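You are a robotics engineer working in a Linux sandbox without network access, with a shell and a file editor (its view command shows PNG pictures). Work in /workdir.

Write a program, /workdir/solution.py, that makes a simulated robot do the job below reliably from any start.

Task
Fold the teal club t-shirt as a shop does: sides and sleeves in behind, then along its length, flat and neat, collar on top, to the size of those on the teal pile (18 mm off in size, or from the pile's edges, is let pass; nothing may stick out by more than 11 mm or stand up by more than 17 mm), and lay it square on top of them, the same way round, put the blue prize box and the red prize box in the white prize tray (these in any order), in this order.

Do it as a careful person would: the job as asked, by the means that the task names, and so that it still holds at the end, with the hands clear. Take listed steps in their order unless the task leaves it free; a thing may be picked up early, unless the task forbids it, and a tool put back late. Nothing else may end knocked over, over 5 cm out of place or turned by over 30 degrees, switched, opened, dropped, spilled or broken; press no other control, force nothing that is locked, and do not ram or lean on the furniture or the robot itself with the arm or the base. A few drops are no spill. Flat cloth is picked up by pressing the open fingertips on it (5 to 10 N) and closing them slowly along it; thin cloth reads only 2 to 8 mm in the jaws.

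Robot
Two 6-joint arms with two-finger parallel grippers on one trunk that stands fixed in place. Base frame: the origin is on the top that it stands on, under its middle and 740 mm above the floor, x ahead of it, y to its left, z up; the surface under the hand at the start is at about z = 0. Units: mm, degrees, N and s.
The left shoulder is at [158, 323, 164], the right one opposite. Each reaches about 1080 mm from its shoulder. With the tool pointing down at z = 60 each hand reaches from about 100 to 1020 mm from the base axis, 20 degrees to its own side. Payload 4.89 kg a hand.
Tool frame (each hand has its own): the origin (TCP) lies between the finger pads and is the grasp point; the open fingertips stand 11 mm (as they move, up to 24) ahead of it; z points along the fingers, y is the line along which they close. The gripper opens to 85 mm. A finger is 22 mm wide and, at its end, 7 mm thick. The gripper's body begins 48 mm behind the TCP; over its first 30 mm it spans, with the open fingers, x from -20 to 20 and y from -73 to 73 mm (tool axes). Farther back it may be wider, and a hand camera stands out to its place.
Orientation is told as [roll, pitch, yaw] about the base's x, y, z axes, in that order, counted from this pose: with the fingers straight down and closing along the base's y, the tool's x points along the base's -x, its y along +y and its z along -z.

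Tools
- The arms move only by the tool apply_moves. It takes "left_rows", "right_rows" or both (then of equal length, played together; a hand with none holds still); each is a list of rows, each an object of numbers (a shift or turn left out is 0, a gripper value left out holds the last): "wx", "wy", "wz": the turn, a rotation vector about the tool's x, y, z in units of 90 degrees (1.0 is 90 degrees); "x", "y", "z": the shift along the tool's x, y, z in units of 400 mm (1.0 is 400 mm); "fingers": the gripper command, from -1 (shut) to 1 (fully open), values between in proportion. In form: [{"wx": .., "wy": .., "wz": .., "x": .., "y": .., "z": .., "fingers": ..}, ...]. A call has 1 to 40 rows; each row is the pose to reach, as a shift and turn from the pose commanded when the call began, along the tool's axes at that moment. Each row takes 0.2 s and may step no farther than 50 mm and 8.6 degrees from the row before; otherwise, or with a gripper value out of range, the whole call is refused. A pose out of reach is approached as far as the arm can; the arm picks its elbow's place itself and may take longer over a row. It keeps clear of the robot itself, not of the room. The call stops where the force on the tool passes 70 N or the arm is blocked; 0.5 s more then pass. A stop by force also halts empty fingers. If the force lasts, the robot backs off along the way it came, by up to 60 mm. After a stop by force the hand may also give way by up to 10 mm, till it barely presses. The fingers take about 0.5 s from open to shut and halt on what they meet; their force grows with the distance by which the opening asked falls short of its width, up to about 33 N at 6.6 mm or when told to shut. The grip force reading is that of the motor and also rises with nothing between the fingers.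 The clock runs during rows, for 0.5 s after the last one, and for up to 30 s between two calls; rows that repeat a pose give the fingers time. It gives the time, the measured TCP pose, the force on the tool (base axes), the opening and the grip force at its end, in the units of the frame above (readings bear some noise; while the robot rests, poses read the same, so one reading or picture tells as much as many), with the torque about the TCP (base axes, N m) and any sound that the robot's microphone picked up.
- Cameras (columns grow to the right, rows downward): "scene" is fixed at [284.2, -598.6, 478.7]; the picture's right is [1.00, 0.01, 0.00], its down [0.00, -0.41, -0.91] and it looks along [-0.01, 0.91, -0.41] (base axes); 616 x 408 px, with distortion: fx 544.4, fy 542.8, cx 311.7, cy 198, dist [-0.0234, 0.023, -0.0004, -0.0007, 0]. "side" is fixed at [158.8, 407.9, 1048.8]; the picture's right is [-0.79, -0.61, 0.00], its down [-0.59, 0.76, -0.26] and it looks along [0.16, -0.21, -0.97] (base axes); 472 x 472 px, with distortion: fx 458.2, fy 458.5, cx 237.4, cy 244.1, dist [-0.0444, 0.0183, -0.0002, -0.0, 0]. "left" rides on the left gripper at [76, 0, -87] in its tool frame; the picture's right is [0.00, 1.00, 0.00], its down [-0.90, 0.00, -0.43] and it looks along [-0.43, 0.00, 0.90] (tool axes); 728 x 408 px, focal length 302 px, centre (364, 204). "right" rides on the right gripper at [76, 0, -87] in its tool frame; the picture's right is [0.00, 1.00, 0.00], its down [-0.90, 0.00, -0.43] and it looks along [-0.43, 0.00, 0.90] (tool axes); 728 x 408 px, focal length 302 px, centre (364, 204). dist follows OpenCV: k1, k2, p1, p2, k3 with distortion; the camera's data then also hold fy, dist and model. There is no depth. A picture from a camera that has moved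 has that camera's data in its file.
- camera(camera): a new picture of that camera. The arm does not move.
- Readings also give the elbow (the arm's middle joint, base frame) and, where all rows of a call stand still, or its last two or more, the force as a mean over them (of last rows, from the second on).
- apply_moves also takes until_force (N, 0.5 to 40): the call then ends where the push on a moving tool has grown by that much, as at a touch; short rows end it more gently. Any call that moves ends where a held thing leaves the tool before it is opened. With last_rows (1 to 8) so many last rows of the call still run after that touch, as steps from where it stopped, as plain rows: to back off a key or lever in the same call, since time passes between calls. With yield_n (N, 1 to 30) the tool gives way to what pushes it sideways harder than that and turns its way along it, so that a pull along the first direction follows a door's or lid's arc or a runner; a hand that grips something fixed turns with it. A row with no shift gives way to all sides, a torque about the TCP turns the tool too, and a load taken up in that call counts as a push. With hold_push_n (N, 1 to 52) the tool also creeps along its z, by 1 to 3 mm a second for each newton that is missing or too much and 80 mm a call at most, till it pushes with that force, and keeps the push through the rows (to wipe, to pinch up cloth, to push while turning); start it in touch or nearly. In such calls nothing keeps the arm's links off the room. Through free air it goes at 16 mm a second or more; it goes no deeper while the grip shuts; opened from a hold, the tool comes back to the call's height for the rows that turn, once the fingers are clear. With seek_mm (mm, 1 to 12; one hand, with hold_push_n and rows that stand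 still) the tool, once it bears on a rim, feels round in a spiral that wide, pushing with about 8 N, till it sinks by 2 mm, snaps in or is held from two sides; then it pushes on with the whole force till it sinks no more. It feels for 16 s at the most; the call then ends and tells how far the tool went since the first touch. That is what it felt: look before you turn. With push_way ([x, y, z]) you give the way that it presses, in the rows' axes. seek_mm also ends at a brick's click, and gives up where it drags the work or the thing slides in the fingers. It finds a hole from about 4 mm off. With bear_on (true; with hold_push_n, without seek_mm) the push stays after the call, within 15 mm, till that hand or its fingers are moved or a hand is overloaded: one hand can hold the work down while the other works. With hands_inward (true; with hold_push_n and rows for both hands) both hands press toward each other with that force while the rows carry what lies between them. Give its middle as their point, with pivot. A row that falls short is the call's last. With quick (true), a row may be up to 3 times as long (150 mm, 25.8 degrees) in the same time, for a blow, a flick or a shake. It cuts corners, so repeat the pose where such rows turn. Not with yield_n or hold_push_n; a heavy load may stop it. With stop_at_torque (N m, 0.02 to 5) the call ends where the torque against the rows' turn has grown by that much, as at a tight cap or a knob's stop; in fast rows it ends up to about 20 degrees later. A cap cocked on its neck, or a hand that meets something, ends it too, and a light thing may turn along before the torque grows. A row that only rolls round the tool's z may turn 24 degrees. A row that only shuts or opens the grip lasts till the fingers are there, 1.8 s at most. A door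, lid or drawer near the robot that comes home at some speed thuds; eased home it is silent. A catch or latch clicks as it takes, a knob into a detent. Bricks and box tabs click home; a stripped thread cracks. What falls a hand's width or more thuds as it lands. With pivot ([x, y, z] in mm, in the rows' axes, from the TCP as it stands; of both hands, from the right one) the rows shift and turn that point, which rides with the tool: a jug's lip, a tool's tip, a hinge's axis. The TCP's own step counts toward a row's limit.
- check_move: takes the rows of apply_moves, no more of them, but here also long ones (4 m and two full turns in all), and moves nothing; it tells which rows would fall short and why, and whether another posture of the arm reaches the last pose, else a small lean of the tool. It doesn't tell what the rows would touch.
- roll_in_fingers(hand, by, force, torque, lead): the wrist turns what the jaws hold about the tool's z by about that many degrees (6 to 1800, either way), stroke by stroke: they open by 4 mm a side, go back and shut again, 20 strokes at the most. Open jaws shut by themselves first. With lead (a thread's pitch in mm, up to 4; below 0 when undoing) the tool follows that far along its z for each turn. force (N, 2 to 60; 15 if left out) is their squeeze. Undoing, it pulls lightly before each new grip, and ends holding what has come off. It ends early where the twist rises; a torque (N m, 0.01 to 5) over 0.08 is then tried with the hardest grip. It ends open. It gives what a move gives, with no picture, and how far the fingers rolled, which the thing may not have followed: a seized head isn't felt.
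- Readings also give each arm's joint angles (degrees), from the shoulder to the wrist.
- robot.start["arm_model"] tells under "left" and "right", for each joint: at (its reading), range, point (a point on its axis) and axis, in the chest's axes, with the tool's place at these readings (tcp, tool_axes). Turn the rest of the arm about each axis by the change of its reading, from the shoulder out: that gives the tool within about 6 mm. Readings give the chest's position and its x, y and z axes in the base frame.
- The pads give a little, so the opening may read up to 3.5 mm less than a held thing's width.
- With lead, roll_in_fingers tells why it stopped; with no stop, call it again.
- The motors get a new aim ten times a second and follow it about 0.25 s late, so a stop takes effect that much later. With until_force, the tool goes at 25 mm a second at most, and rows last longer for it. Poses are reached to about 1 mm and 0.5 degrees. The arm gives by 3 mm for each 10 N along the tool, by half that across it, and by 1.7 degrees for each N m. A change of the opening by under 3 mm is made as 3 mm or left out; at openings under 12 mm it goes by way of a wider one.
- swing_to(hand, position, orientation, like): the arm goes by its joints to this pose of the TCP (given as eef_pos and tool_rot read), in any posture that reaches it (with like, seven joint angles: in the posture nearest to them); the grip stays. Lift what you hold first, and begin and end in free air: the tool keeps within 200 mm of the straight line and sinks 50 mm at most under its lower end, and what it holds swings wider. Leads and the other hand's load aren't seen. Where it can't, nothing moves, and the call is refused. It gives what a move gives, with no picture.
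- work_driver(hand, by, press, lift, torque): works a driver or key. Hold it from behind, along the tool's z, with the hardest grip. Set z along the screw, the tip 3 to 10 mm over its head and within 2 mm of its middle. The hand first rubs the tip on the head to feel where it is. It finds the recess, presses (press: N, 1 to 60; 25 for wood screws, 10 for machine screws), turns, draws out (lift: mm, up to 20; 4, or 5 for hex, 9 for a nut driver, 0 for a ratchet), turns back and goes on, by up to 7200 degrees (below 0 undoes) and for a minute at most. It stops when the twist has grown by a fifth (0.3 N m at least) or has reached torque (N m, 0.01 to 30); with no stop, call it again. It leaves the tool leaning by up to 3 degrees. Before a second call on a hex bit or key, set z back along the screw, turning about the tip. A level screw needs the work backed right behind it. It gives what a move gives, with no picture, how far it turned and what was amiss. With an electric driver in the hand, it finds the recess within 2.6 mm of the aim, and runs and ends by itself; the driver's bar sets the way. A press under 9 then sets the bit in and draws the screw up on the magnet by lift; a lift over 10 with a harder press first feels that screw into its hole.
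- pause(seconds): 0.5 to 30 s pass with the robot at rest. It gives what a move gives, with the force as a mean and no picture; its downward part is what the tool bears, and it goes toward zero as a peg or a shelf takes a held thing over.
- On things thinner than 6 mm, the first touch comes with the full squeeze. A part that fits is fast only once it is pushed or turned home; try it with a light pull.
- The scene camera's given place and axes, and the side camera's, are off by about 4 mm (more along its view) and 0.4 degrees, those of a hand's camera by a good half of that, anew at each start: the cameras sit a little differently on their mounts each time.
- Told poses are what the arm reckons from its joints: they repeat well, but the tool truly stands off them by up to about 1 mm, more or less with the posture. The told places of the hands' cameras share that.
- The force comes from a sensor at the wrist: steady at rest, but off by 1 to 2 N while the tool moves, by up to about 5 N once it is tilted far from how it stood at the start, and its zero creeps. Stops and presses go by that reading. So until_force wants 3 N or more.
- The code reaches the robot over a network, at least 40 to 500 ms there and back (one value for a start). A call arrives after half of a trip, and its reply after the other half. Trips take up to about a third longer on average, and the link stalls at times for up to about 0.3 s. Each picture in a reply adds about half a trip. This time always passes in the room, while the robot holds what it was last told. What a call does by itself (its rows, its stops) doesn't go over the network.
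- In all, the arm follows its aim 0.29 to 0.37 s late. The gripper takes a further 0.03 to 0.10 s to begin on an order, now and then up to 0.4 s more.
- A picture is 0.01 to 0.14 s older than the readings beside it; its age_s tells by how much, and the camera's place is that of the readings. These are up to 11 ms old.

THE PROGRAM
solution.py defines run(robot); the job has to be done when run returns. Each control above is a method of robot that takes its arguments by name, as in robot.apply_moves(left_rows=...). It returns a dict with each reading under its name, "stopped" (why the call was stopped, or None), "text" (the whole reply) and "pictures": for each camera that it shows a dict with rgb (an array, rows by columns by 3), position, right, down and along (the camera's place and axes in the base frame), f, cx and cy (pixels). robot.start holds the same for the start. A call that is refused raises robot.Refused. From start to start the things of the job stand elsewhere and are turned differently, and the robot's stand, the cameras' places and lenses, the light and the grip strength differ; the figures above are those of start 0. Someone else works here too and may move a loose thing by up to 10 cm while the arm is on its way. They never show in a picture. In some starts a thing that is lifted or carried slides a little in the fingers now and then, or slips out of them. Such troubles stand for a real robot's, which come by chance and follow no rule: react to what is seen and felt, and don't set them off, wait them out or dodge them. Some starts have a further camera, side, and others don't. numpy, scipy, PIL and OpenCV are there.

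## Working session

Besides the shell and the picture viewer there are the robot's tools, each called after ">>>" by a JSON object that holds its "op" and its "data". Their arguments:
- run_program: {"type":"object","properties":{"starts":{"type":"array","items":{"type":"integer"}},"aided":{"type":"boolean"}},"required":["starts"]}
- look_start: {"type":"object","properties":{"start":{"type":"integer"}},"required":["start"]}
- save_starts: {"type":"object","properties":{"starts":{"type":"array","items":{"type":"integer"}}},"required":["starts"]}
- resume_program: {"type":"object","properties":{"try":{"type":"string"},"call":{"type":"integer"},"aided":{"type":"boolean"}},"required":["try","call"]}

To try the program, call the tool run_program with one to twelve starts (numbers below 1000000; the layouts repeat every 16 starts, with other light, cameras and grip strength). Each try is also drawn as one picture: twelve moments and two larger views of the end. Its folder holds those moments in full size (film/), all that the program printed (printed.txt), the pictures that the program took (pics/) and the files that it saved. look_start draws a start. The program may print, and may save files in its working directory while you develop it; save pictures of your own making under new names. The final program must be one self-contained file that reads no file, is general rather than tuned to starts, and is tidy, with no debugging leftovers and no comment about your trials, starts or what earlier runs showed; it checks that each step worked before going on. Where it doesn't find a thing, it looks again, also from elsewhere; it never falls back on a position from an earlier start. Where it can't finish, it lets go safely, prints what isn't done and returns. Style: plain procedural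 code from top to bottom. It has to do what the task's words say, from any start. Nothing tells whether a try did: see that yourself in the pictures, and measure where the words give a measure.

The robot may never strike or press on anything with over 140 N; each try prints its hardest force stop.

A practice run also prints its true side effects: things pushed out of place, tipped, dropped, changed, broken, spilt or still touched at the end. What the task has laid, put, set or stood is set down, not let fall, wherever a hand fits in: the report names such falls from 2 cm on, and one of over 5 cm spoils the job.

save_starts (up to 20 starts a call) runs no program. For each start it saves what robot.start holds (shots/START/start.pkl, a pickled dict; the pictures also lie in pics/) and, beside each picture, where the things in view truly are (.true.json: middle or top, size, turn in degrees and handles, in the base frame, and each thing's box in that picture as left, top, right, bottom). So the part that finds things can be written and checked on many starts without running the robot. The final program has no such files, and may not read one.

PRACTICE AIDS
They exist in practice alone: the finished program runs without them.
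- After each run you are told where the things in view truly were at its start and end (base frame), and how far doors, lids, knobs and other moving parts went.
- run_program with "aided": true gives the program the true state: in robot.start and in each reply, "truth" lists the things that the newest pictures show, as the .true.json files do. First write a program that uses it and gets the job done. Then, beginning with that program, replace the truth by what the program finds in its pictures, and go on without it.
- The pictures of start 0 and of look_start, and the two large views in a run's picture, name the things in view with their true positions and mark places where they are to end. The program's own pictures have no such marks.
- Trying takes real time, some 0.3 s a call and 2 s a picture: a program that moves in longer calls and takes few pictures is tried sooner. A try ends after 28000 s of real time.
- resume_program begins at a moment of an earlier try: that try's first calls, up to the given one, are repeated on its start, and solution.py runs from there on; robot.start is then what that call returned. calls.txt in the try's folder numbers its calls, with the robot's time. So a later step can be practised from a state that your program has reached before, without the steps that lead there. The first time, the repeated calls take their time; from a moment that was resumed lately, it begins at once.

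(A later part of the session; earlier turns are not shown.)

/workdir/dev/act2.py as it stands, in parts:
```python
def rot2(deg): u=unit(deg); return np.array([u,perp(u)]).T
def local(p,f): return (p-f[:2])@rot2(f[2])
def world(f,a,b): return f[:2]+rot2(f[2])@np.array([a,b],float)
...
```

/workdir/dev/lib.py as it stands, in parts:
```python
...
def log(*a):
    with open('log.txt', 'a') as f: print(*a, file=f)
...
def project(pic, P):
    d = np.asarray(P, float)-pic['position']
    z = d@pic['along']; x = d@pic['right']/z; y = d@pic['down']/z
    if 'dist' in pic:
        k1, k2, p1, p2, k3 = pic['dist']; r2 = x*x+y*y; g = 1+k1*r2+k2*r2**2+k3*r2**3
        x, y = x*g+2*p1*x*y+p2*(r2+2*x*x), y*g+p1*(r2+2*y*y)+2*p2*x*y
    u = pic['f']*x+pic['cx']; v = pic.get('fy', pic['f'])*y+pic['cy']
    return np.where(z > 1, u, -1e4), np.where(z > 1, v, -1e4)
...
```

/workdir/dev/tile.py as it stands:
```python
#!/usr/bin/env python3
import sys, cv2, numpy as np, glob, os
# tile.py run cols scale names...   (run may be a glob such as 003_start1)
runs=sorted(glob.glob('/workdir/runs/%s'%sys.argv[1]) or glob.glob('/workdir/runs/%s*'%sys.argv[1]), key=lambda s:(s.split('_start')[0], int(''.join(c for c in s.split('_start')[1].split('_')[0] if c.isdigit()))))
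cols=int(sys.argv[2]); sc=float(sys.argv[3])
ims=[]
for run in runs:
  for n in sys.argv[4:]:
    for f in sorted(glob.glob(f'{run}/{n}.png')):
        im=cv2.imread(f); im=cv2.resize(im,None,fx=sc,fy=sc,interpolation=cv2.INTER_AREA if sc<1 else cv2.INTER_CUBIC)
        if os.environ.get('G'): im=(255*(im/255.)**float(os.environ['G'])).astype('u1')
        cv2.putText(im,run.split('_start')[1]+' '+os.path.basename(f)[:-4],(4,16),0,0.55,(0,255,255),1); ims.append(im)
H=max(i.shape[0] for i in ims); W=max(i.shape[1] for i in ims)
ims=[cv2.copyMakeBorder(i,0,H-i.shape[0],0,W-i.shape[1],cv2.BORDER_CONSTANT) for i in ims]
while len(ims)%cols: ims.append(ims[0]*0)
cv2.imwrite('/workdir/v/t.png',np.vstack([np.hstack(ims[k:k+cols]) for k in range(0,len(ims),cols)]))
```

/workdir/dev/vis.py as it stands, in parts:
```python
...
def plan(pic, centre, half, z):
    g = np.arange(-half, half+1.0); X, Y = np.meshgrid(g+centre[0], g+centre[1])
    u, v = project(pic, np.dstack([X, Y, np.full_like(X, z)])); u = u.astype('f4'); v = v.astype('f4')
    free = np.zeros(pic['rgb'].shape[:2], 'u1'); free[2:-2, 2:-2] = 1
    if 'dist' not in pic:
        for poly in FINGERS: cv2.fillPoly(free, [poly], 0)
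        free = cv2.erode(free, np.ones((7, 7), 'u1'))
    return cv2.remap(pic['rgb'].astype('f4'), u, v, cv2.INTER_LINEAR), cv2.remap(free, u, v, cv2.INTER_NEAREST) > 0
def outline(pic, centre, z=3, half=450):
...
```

View /workdir/v/a.png

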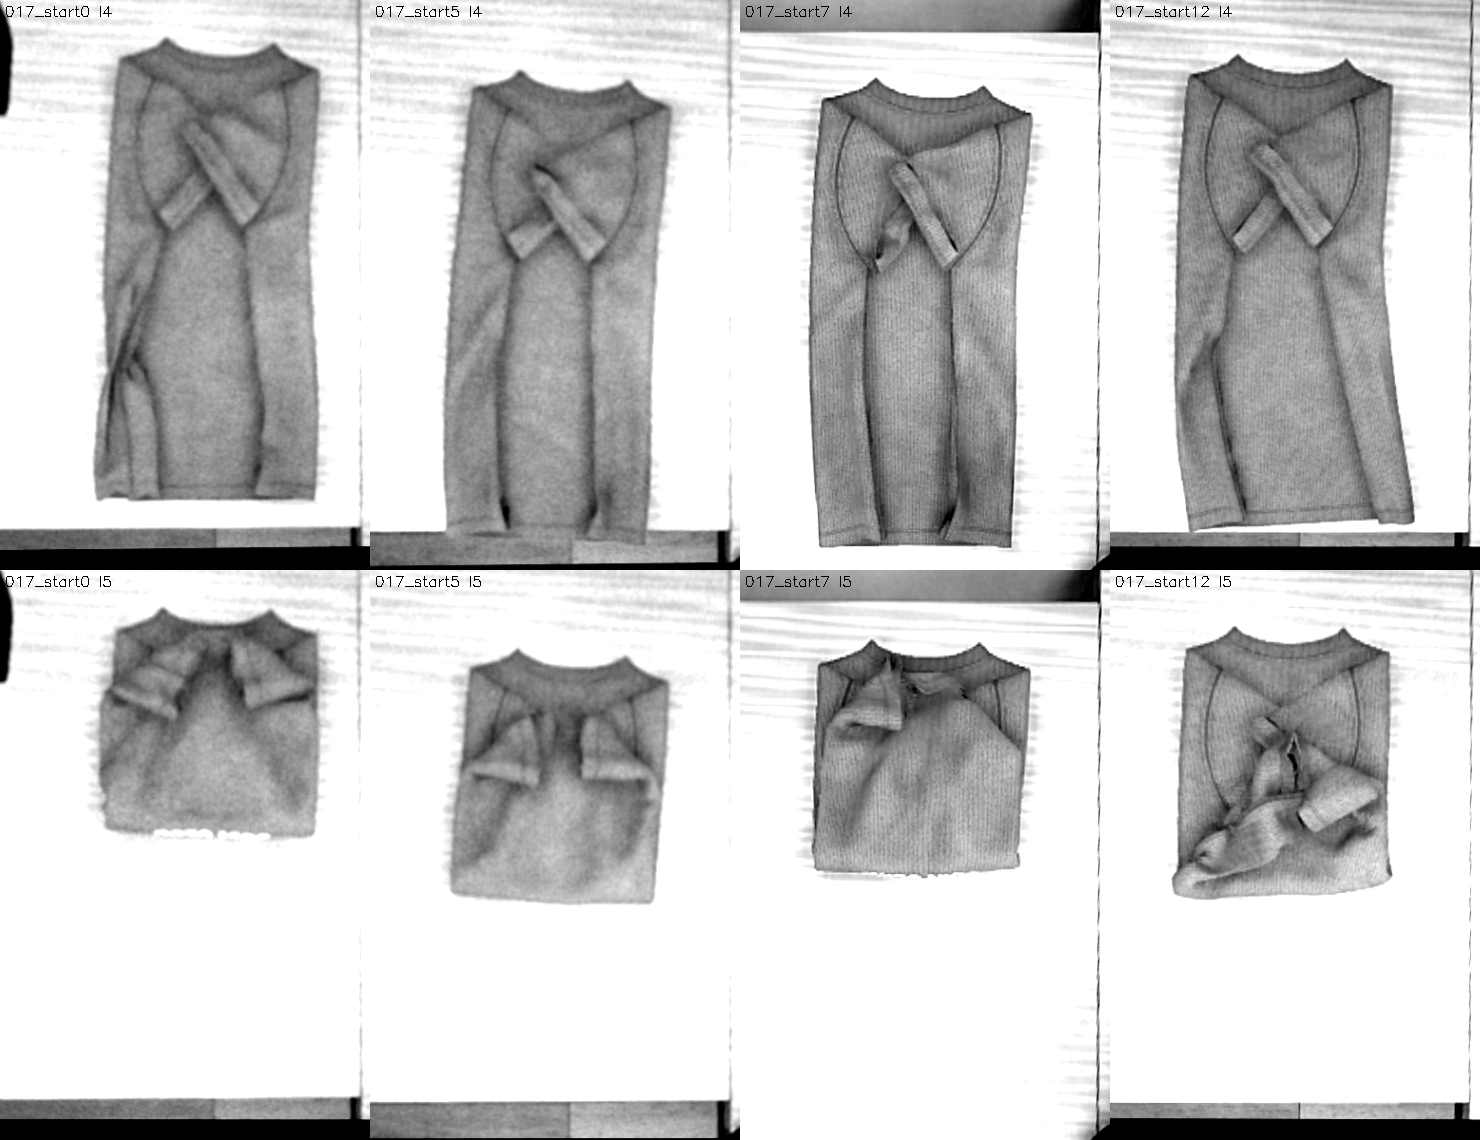

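View /workdir/v/b.png

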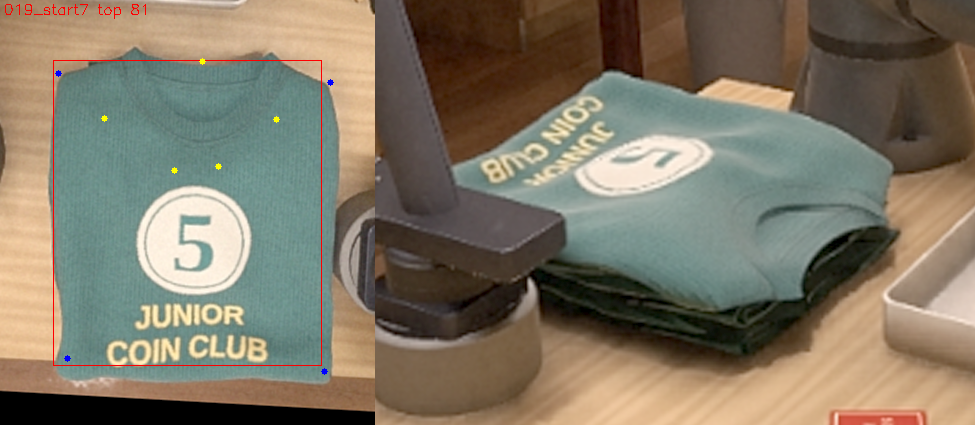

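```bash
cd /workdir/dev; ls ../runs/*/pile*.png ../runs/*/box*.png 2>/dev/null; python3 tile.py 017 2 1.0 pile; cat ../runs/017_start0/printed.txt | head -20
```

```text
../runs/002_start0/pile1.png
../runs/011_start0/pile.png
../runs/011_start12/pile.png
../runs/011_start5/pile.png
../runs/011_start7/pile.png
../runs/017_start0/pile.png
../runs/017_start12/pile.png
../runs/017_start5/pile.png
../runs/017_start7/pile.png
```

View /workdir/v/t.png

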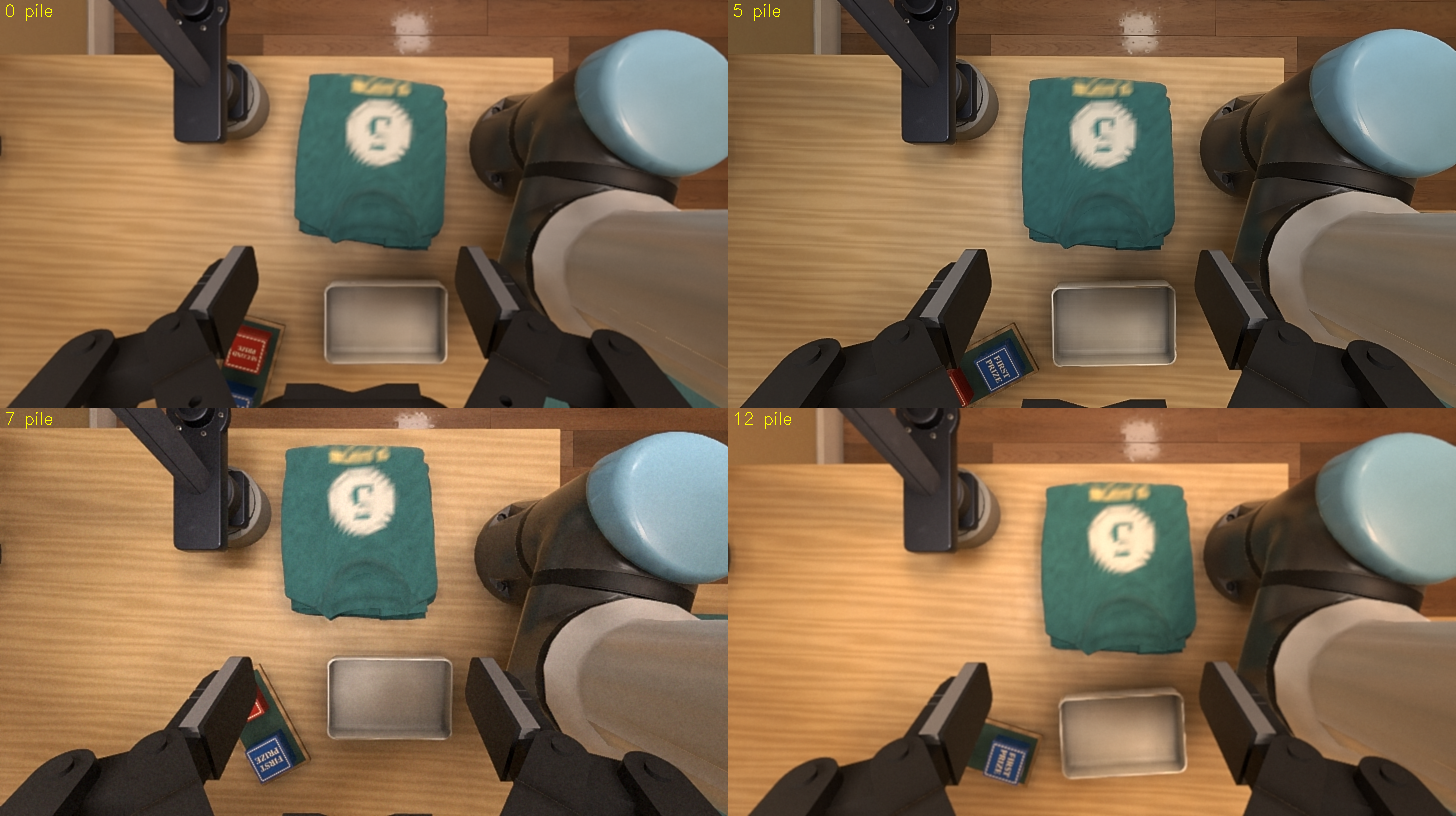

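```bash
cd /workdir/dev; cat > p2.py <<'E'
exec(open('lib.py').read()); exec(open('vis.py').read()); exec(open('act.py').read()); exec(open('act2.py').read())
import glob
ims=[]
for f in sorted(glob.glob('../runs/017*/pile.pkl')):
    D=pickle.load(open(f,'rb')); pic=D['pic']
    P=sorted([o for o in D['truth'] if o['name'].startswith('folded')],key=lambda o:-o['centre'][2]); 
    fs=[np.r_[o['centre'][:2],o['yaw']+90] for o in P]
    p,ok=outline(pic,np.array([70,200.]),z=33,half=250)
    L=local(p,fs[0]); print(f,[g.tolist() for g in fs],'a',L[:,0].min().round(),L[:,0].max().round(),'b',L[:,1].min().round(),L[:,1].max().round(), cv2.minAreaRect(L.astype('f4')))
    A,B=np.meshgrid(np.arange(160,-160,-0.7),np.arange(140,-140,-0.7),indexing='ij'); X=fs[0][:2]+np.dstack([A,B])@rot2(fs[0][2]).T
    u,v=project(pic,np.dstack([X,np.full(A.shape,35.)])); im=cv2.remap(pic['rgb'][:,:,::-1],u.astype('f4'),v.astype('f4'),cv2.INTER_CUBIC); im=(255*(im/255.)**0.7).astype('u1')
    for g,c in zip(fs,((0,0,255),(255,0,0))):
        Q=local(np.array([world(g,a,b) for a,b in ((122,107.5),(122,-107.5),(-122,-107.5),(-122,107.5))]),fs[0]); cv2.polylines(im,[np.c_[(140-Q[:,1])/0.7,(160-Q[:,0])/0.7].astype('i4')],True,c,1)
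    ims.append(im)
cv2.imwrite('../v/t.png',np.hstack(ims))
E
python3 p2.py
```

```text
../runs/017_start0/pile.pkl [[84.0, 201.0, -3.0], [93.0, 201.0, -6.0]] a -114.0 117.0 b -109.0 94.0 ((0.8250885009765625, -5.717124938964844), (205.97271728515625, 227.46551513671875), 87.2894058227539)
../runs/017_start12/pile.pkl [[82.0, 218.0, 2.0], [91.0, 224.0, 0.0]] a -113.0 118.0 b -101.0 105.0 ((2.1959381103515625, 3.0392608642578125), (206.82098388671875, 229.0558624267578), 88.5405044555664)
../runs/017_start5/pile.pkl [[86.0, 196.0, 0.0], [95.0, 200.0, -2.0]] a -116.0 117.0 b -104.0 102.0 ((0.5, -1.0), (206.0, 233.0), 90.0)
../runs/017_start7/pile.pkl [[32.0, 177.0, 3.0], [42.0, 183.0, 0.0]] a -117.0 122.0 b -105.0 103.0 ((1.5502777099609375, 0.9201278686523438), (210.0, 233.0), 86.99999237060547)
```

View /workdir/v/t.png

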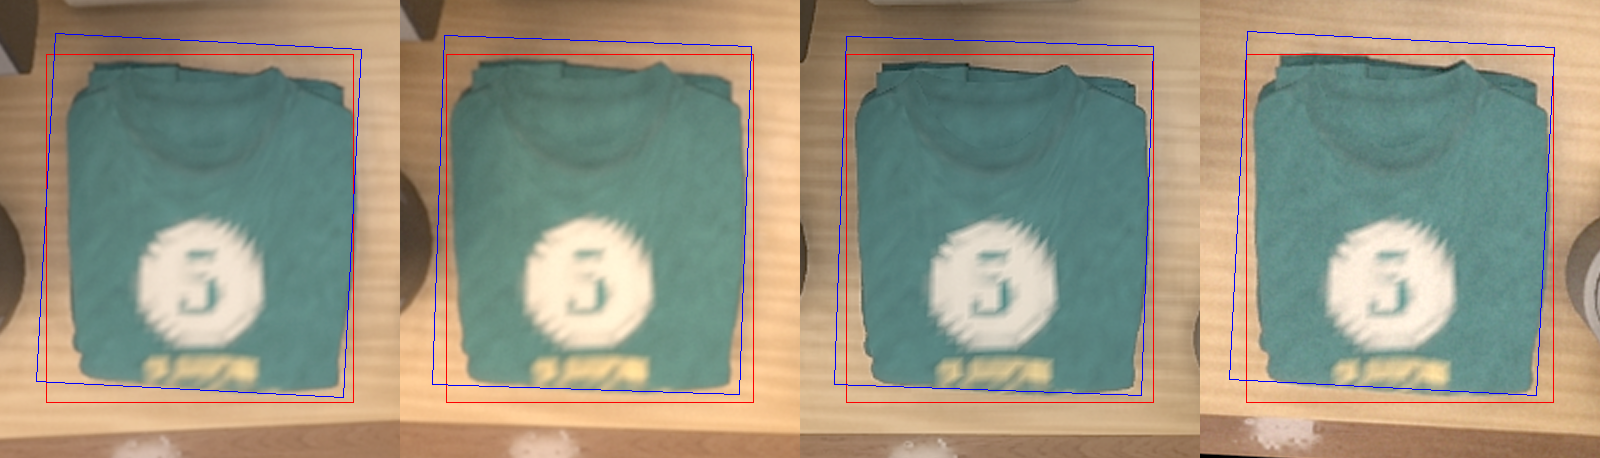

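```bash
cd /workdir/dev; cat > p3.py <<'E'
exec(open('lib.py').read()); exec(open('vis.py').read()); exec(open('act.py').read()); exec(open('act2.py').read())
import json
ims=[]
for k in range(16):
    s=pickle.load(open(f'/workdir/shots/{k}/start.pkl','rb')); pic=s['pictures']['right']
    im,seen=plan(pic,np.array([360,100.]),220,32); im=cv2.GaussianBlur(im,(0,0),1.0)+4
    c=np.dstack([np.log(im[...,0]/im[...,1]),np.log(im[...,1]/im[...,2])]); w=np.median(c[seen],0); c-=w
    T={o['name']:o for o in json.load(open(f'/workdir/shots/{k}/pics/000_right.true.json'))['things']}
    out=''
    for n in ('blue prize box','red prize box','white prize tray','prize board'):
        if n in T:
            x,y=(np.array(T[n]['centre'][:2])-[360,100]+220).astype(int); r=4 if 'board' in n else 20
            m=seen[y-r:y+r,x-r:x+r]
            if m.any(): out+=' %s %s'%(n[:4],np.median(c[y-r:y+r,x-r:x+r][m],0).round(2))
    print(k,'wood',w.round(2),out)
    v=np.dstack([128-c[...,1]*150,np.full(seen.shape,128),128+c[...,0]*200]).clip(0,255)*seen[...,None]; ims.append(cv2.resize(v.astype('u1'),(330,330)))
cv2.imwrite('../v/t.png',np.vstack([np.hstack(ims[i:i+4]) for i in range(0,16,4)]))
E
python3 p3.py 2>/dev/null
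```

```text
0 wood [0.28 0.41]  blue [-0.34 -0.58] red  [ 0.55 -0.18] whit [-0.18 -0.31] priz [-0.47 -0.18]
1 wood [0.27 0.41]  blue [-0.28 -0.45] red  [ 0.66 -0.16] priz [-0.46 -0.18]
2 wood [0.22 0.39]  blue [-0.45 -0.7 ] red  [-0.22 -0.39] whit [-0.17 -0.31] priz [-0.48 -0.24]
3 wood [0.17 0.39]  blue [-0.36 -0.59] red  [ 0.44 -0.25] priz [-0.48 -0.2 ]
4 wood [0.28 0.39]  blue [-0.29 -0.48] red  [ 0.57 -0.19] priz [-0.47 -0.17]
5 wood [0.24 0.38]  blue [-0.3  -0.52] red  [ 0.69 -0.17] priz [-0.47 -0.22]
6 wood [0.26 0.43]  blue [-0.51 -0.73] red  [ 0.   -0.37] priz [-0.45 -0.19]
7 wood [0.28 0.41]  blue [-0.41 -0.65] red  [-0.05 -0.36] whit [-0.17 -0.32] priz [-0.46 -0.25]
8 wood [0.23 0.36]  blue [-0.41 -0.66] red  [-0.11 -0.37] whit [-0.18 -0.31] priz [-0.47 -0.22]
9 wood [0.28 0.4 ]  blue [-0.29 -0.47]
10 wood [0.26 0.4 ] 
11 wood [0.26 0.4 ]  blue [-0.44 -0.69] red  [ 0.8  -0.08] whit [-0.18 -0.32] priz [-0.47 -0.19]
12 wood [0.33 0.47]  blue [-0.36 -0.61] red  [ 0.35 -0.25] whit [-0.17 -0.31] priz [-0.47 -0.22]
13 wood [0.25 0.43]  blue [-0.37 -0.6 ] red  [-0.08 -0.37] priz [-0.47 -0.2 ]
14 wood [0.27 0.39]  blue [-0.4  -0.63] red  [ 0.08 -0.35] priz [-0.48 -0.2 ]
15 wood [0.2  0.33]  blue [-0.42 -0.66] red  [-0.06 -0.37] priz [-0.52 -0.24]
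```

View /workdir/v/t.png

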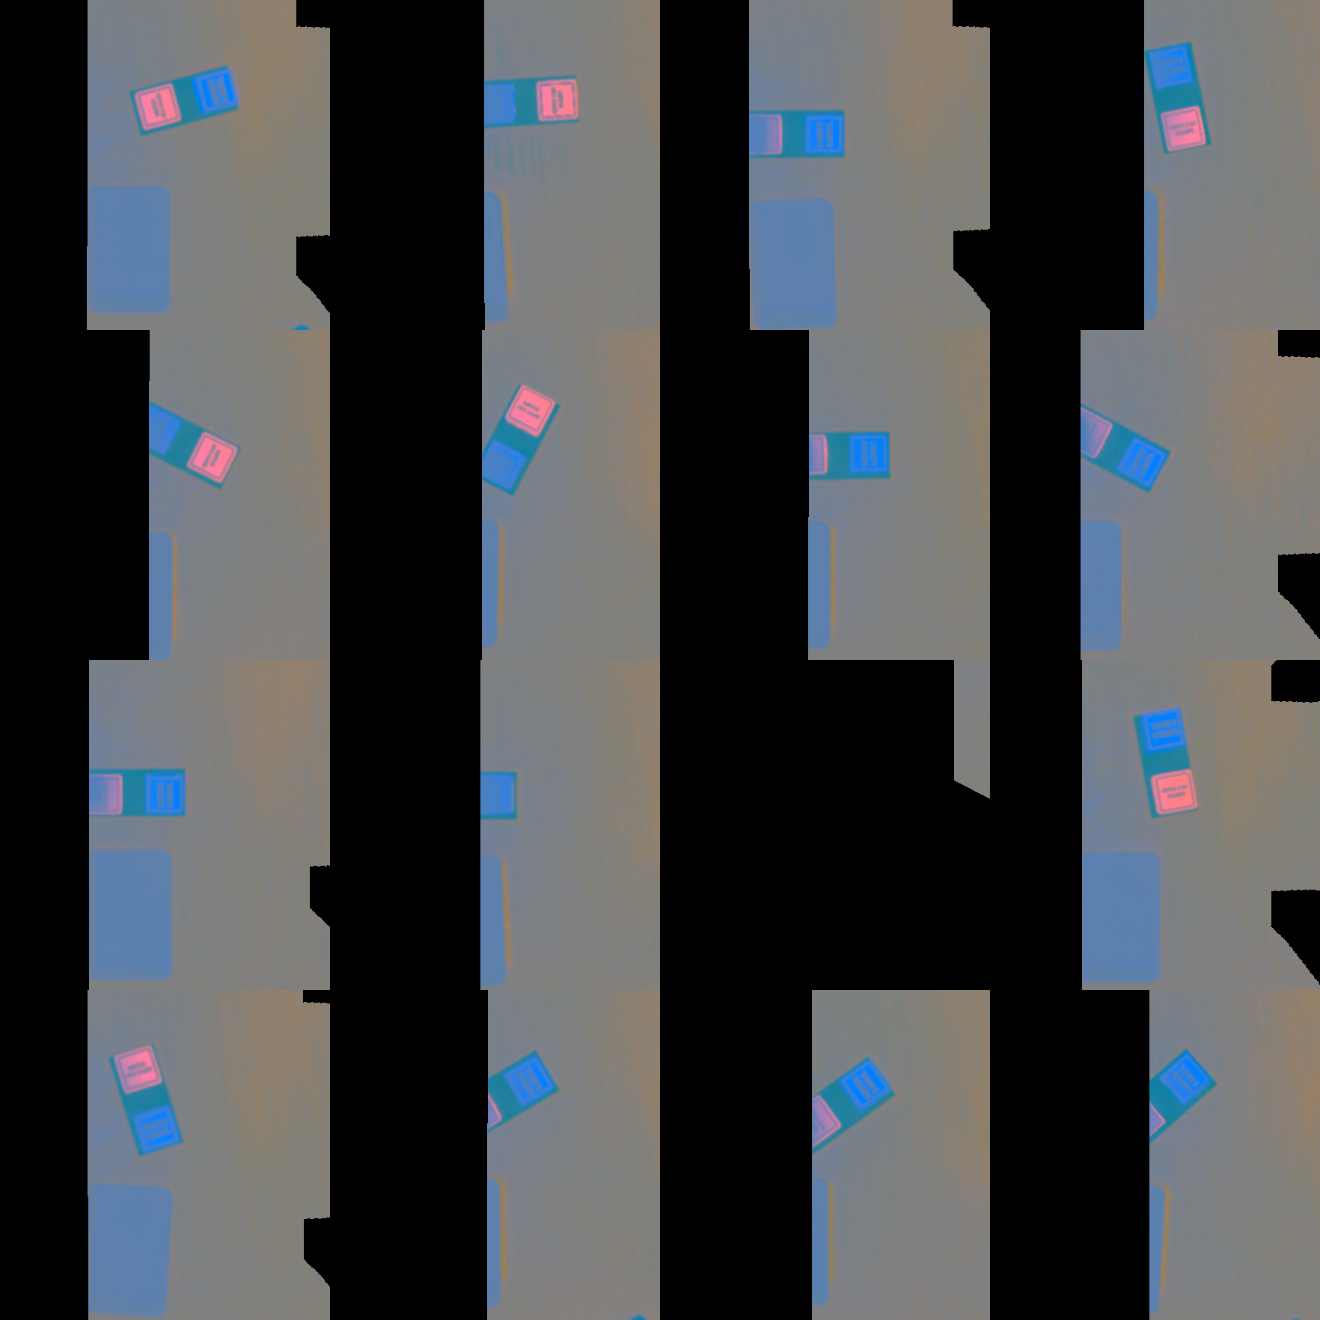

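```bash
cd /workdir/dev; G=0.7 python3 tile.py 017 4 0.55 'hold*'; grep -h -E "^(hem|nip|cuff|half|frame)" ../runs/017_start{0,5,7,12}/log.txt | cut -c1-200
```

```text
frame [1.93793351e+02 6.22540755e+02 2.83101792e-01]
nip 29 2.8 7.4
hem 1 [192.58670166 800.08150904] 14 0 True
frame [188.2 637.2  -1.3] 15:124/-178 60:128/-178 120:129/-178 180:137/-178 240:151/-178 300:229/-233 360:259/-270 420:184/-204 450:134/-154 a -1..489
nip 29 4.4 10.7
cuff [555.80465172 905.76250631] 38.03457898144612 True
frame [186.6 636.4  -0.9] 15:124/-177 60:123/-178 120:112/-179 180:105/-179 240:106/-179 300:105/-233 360:107/-269 420:108/-209 450:108/-150 a -0..486
nip 29 3.6 10.1
hem -1 [184.36300977 459.55729294] 10 25 True
frame [183.1 625.2   1.3] 15:122/-106 60:123/-112 120:113/-130 180:106/-148 240:108/-163 300:106/-244 360:104/-259 420:99/-182 450:97/-129 a 0..486
nip 29 3.6 33.0
cuff [537.19412415 352.04516974] -37.69230315659674 True
frame [1.812e+02 6.280e+02 3.000e-01] 15:121/-108 60:121/-110 120:112/-111 180:107/-108 240:110/-105 300:108/-103 360:103/-109 420:99/-113 450:95/-113 a 4..485
nip 29 4.0 21.1
half 0 True
frame [153.9856506  660.22017577  -2.54762522]
nip 29 3.1 44.9
hem 1 [161.52109184 838.79048372] 14 0 True
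frame [149.  677.2  -4.4] 15:100/-180 60:104/-179 120:114/-179 180:126/-180 240:143/-179 300:226/-234 360:250/-271 420:179/-203 450:134/-159 a -1..491
nip 29 3.1 36.6
cuff [517.93136114 916.75783003] 37.065859456529154 True
frame [147.8 676.1  -4. ] 15:103/-179 60:108/-179 120:110/-179 180:108/-180 240:107/-180 300:104/-234 360:102/-271 420:106/-214 450:106/-156 a 0..488
nip 29 2.9 34.0
hem -1 [137.39476206 498.00904946] 20 32 True
frame [142.9 666.2  -2.2] 15:103/-103 60:107/-106 120:110/-119 180:109/-135 240:108/-153 300:105/-236 360:102/-258 420:100/-182 450:100/-133 a -2..490
nip 29 3.1 44.6
cuff [478.08240101 381.27110826] -42.0427726352929 True
frame [141.8 668.   -2.7] 15:102/-106 60:107/-107 120:109/-106 180:110/-105 240:109/-104 300:106/-104 360:102/-108 420:99/-110 450:98/-112 a -1..489
nip 29 3.1 44.1
half 0 True
frame [145.61539583 667.13483563  -1.45638226]
nip 29 3.6 19.4
hem 1 [150.62887328 846.63128116] 14 0 True
frame [140.7 681.7  -3. ] 15:103/-180 60:106/-181 120:115/-181 180:127/-181 240:142/-181 300:225/-235 360:254/-273 420:184/-216 450:139/-163 a -2..494
nip 29 4.1 19.7
cuff [505.57857498 929.89753039] 38.384899149196286 True
frame [139.5 680.4  -2.5] 15:104/-179 60:108/-180 120:109/-180 180:112/-182 240:108/-182 300:109/-235 360:110/-273 420:110/-213 450:111/-163 a -1..491
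nip 29 1.7 20.4
nip 36 3.1 20.0
hem -1 [131.04007809 502.10442296] 20 32 True
frame [1.359e+02 6.626e+02 3.000e-01] 15:103/-98 60:107/-100 120:110/-121 180:111/-141 240:111/-158 300:110/-241 360:109/-257 420:106/-184 450:105/-134 a -1..491
nip 29 4.1 19.3
cuff [480.61225033 389.12779594] -39.65036317709807 True
frame [ 1.341e+02  6.647e+02 -3.000e-01] 15:102/-99 60:106/-100 120:110/-103 180:112/-103 240:113/-102 300:112/-103 360:109/-110 420:106/-115 450:102/-118 a 0..491
nip 29 3.1 20.1
half 0 True
frame [169.54499912 668.35310316  -0.67983398]
nip 29 3.6 27.7
hem 1 [171.         849.72187149] 14 0 True
frame [166.  678.4  -1.7] 15:113/-181 60:117/-182 120:121/-182 180:135/-182 240:149/-182 300:227/-234 360:267/-272 420:192/-209 450:151/-175 a -0..498
nip 29 3.6 27.9
cuff [532.6442902  941.79858015] 38.56244213927792 True
frame [164.1 677.2  -1.1] 15:114/-180 60:119/-181 120:120/-182 180:115/-183 240:110/-183 300:109/-235 360:110/-272 420:110/-211 450:110/-171 a 1..495
nip 29 2.4 7.5
nip 36 4.4 4.0
hem -1 [161.49788957 496.89921628] 10 32 True
frame [156.8 653.8   2.9] 15:113/-92 60:118/-103 120:119/-122 180:117/-143 240:114/-160 300:110/-246 360:107/-262 420:101/-190 450:99/-142 a 1..497
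nip 29 3.6 27.3
cuff [512.84724628 390.9938171 ] -37.65199161734545 True
frame [155.5 655.4   2.2] 15:111/-123 60:117/-119 120:120/-111 180:118/-106 240:115/-103 300:111/-103 360:107/-110 420:100/-115 450:97/-118 a 0..495
nip 29 2.8 7.5
half 8 True
```

View /workdir/v/t.png

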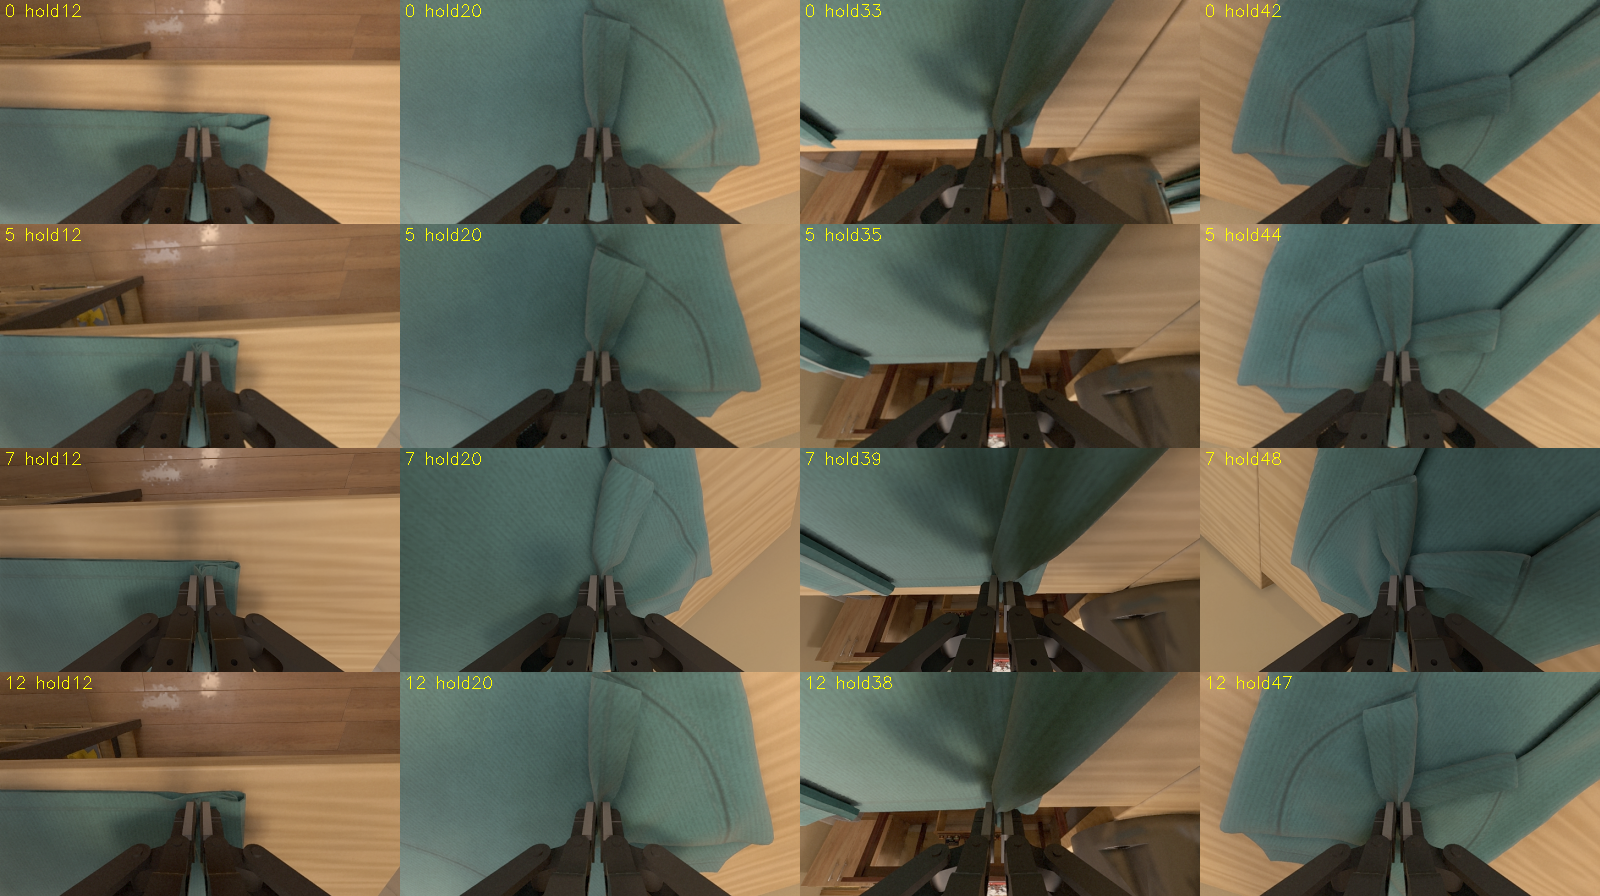

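```bash
cd /workdir/dev; cat e3.py; echo ----; cat e9.py; echo ---; for d in ../runs/015*; do echo $d; grep -v '^\[' $d/log.txt | grep -v "{" | cut -c1-150; done | head -120
```

```text
def run(robot):
    init(robot); k=startno()//16; t0=time.time()
    P=shirt_frame(shirt_truth(robot.start)); Y=S['yaw']
    #      along inset yaw  w  d  tilt hgt endyaw extra
    V=[(0.5, 9, 30, 22, 25, 50, 95, -30, 0),
       (0.15,9, 30, 22, 10, 50, 80, -30, 0),
       (0.15,9, 30, 22, 30, 50, 80, -30, 0),
       (0.3, 9, 30, 22, 20, 50, 65, -30, 0),
       (0.3, 9, -60, 26, 20, 50, 85, -120, 0),
       (0.3, 9, 30, 16, 20, 50, 85, -30, 0),
       (0.3, 9, 30, 22, 40, 50, 110, -30, 0),
       (0.3, 9, 30, 22, 20, 20, 85, -30, 0),
       ][k]
    al,inset,yaw,w,d,tilt,hgt,yaw2,ex=V; s=1
    q=np.array([281,219])+al*np.array([101,59])-inset*np.array([-0.5,0.866])
    a=P(q[0],s*q[1]); b=P(q[0]+d,s*(215-q[1]-ex))
    pinch('left',a,Y+s*yaw,w)
    snap('left','pinch')
    follow({'left':arc(a,b,hgt,ori(Y+s*yaw),ori(Y+s*yaw2,tilt,Y+s*90),14,z1=28)},step=25)
    snap('left','hold')
    release('left',24)
    look('l1')
    print('real',time.time()-t0)
----
def run(robot):
    init(robot); k={0:0,7:1,5:2,12:3}[startno()%16]
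    c=np.array(truth(r=robot.start)['centre'][:2])
    move('left',at((330,750),400,0),85)
    move('right',at((150,190),330,0,25,180),85,rest=2); snap('right','pile')
    pile=max((o for o in S['truth'] if o['name'].startswith('folded')),key=lambda o:o['centre'][2]); log(pile)
    move('right',at((450,-250),300,0))
    p=survey(c); o,u=frame(p); f=np.r_[o,angle(u)]; S['shape']=local(p,f); log('frame',f)
    b_end,wipe=[(50,(0,20)),(55,(20,12)),(55,(25,6)),(60,(30,3))][k]
    hem_op(p,f,1,b_end,wipe); p,f=look('l1',f,lambda a,b:b<60)
    sleeve_op(p,f,1); p,f=look('l2',f,lambda a,b:b<60)
    hem_op(p,f,-1,b_end,wipe); p,f=look('l3',f,lambda a,b:b>-50)
    sleeve_op(p,f,-1,z_end=32); p,f=look('l4',f,lambda a,b:b>-50)
    snap('scene','s4')
    L=local(p,f); mid=lambda a:(lambda k:(L[k,1].max()+L[k,1].min())/2)(abs(L[:,0]-a)<3)
    a0=np.median(L[(abs(L[:,1]-mid(20))<15)&(L[:,0]<60),0]); Y=f[2]
    move('left',at((330,640),200,Y+90),22)
    for t in (0,10,20):
        q=at(world(f,a0+9,mid(20)),31,Y+90,t,-90); up=q.copy(); up[2]+=50
        if reachable('left',[up,q]): break
    log('half',t,nip('left',q))
    e=at(world(f,485,mid(440)),42,Y+90,10,Y+180)
    move('left',arc(pose('left'),e,[170,130,200,150][k],18),step=45)
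    snap('left','hold%d'%S['n']); snap('scene','s5')
    let_go('left',24,np.r_[unit(Y)*12,12])
    p=overview('l5')
    log(profile(p,f)); snap('scene','s6')
    L=local(p,f); a0=np.median(L[(abs(L[:,1]-mid(300))<15)&(L[:,0]<350),0])
    w,ins,t=[(40,8,0),(40,12,10),(50,12,10),(40,6,25)][k]
    move('left',at(world(f,a0,0),200,Y+90),w)
    tip=world(f,a0+ins,mid(300))
    q=at(tip-unit(Y)*23*np.sin(np.radians(t)),23*np.cos(np.radians(t))+(w/2+7)*np.sin(np.radians(t))+(12 if t==0 else 6),Y+90,t,Y)
    log('pick',nip('left',q,w,n=6)); snap('left','pick')
    g=pose('left'); up=at(g[:2]+unit(Y)*110,330,Y+90)
    move('left',[at(g[:2]+unit(Y)*15,130,Y+90),up],step=35,rest=1); snap('scene','s7')
    PY=pile['yaw']+90; pf=np.r_[pile['centre'][:2],PY]
    move('left',[at((470,400),340,0),at(world(pf,200,0),325,PY-90)],step=40,turn=7,rest=2); snap('scene','s8'); snap('right','r8')
    P=lambda a,z,t:at(world(pf,a,0),z,PY-90,t,PY)
    move('left',[P(140,300,0),P(90,270,5),P(20,205,20),P(-50,140,40),P(-100,95,55),P(-128,74,60)],step=25,turn=5,rest=1); snap('scene','s9'); snap('left','lay')
    let_go('left',36,np.r_[-unit(PY)*35,8])
    move('left',[at((100,170),300,-90,10,90),at((330,200),340,-90),at((430,400),340,0),at((330,750),400,0)])
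    move('right',at((150,190),330,0,25,180),85,rest=2); pic=snap('right','end'); log(truth())
    cv2.imwrite('l6_top.png',topview(pic,-200,460,-120,520,z=55)[:,:,::-1]); snap('scene','s10')
---
../runs/015_start115
cal [ 0.72385594 -0.78615116 -0.02921177  0.06905505  0.07736409  0.00493327
  0.00539988] 0.44947733892054725
GRIP hem0 2.0 2.0 10.9
GRIP hem1 2.8 2.4 4.3
GRIP hem2 2.0 2.0 28.6
GRIP cuff1 3.6 3.2 5.3
GRIP cuff-1 4.4 4.0 7.3
GRIP seam 2.0 2.0 7.4
../runs/015_start19
cal [-0.63896105 -0.95537032 -0.00979905 -0.10992885 -0.05622409 -0.0022353
  0.05711765] 0.5395048456641222
GRIP hem0 4.5 1.9 29.9
GRIP hem1 0.3 0.3 0.1
GRIP hem2 21.6 21.6 0.0
GRIP cuff1 0.0 0.0 24.3
GRIP cuff-1 2.4 1.9 29.3
GRIP seam 1.6 1.6 30.1
../runs/015_start3
cal [-0.09922006 -0.34968192  0.01546629 -0.01515452 -0.01063783 -0.00133994
  0.01914444] 0.46354369196383133
GRIP hem0 3.9 3.9 9.5
GRIP hem1 0.0 0.0 26.7
GRIP hem2 3.1 0.0 26.8
GRIP cuff1 1.3 0.0 26.9
GRIP cuff-1 4.4 3.9 8.1
GRIP seam 4.4 3.9 5.7
../runs/015_start35
cal [-0.52955211  0.05726017  0.0379232  -0.0541914  -0.11634175 -0.01458293
  0.01371736] 0.38655811737208207
GRIP hem0 0.0 0.0 15.8
GRIP hem1 0.0 0.0 17.3
GRIP hem2 20.8 20.8 0.1
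GRIP cuff1 0.0 0.0 16.8
GRIP cuff-1 2.0 2.0 21.7
GRIP seam 0.0 0.0 17.8
../runs/015_start51
cal [ 1.49509583  1.09421019  0.12127199 -0.07633503  0.16088934  0.01169921
 -0.00324856] 0.4618739546634767
GRIP hem0 2.0 2.0 22.1
GRIP hem1 1.6 1.6 21.3
GRIP hem2 29.6 29.6 0.1
GRIP cuff1 2.8 2.8 21.3
GRIP cuff-1 2.0 2.0 21.8
GRIP seam 0.0 0.0 17.6
../runs/015_start67
cal [-0.20885614  1.09607979  0.12501393 -0.03003764 -0.0257949  -0.00196087
 -0.01597802] 0.4829662715909088
GRIP hem0 3.2 3.2 26.3
GRIP hem1 2.4 2.4 8.5
GRIP hem2 3.6 3.6 10.0
GRIP cuff1 3.2 3.2 42.5
GRIP cuff-1 1.6 1.6 43.3
GRIP seam 4.0 4.0 15.9
../runs/015_start83
cal [-0.73687248  1.80072348  0.18165994 -0.21352439 -0.12831809 -0.01299846
  0.00579178] 0.42733416638586075
GRIP hem0 3.9 3.6 35.5
GRIP hem1 3.3 3.3 12.2
GRIP hem2 4.5 4.5 10.7
GRIP cuff1 4.5 4.5 11.8
GRIP cuff-1 3.6 3.6 35.8
GRIP seam 3.3 3.3 6.5
../runs/015_start99
cal [ 3.50708305 -0.13400844  0.03398349 -0.03896145  0.35406389  0.02163819
  0.0127956 ] 0.4071288757552886
GRIP hem0 2.0 1.6 24.9
GRIP hem1 1.6 1.6 24.9
GRIP hem2 30.4 30.4 0.1
GRIP cuff1 0.0 0.0 19.8
GRIP cuff-1 1.2 1.2 24.9
GRIP seam 0.0 0.0 18.9
```

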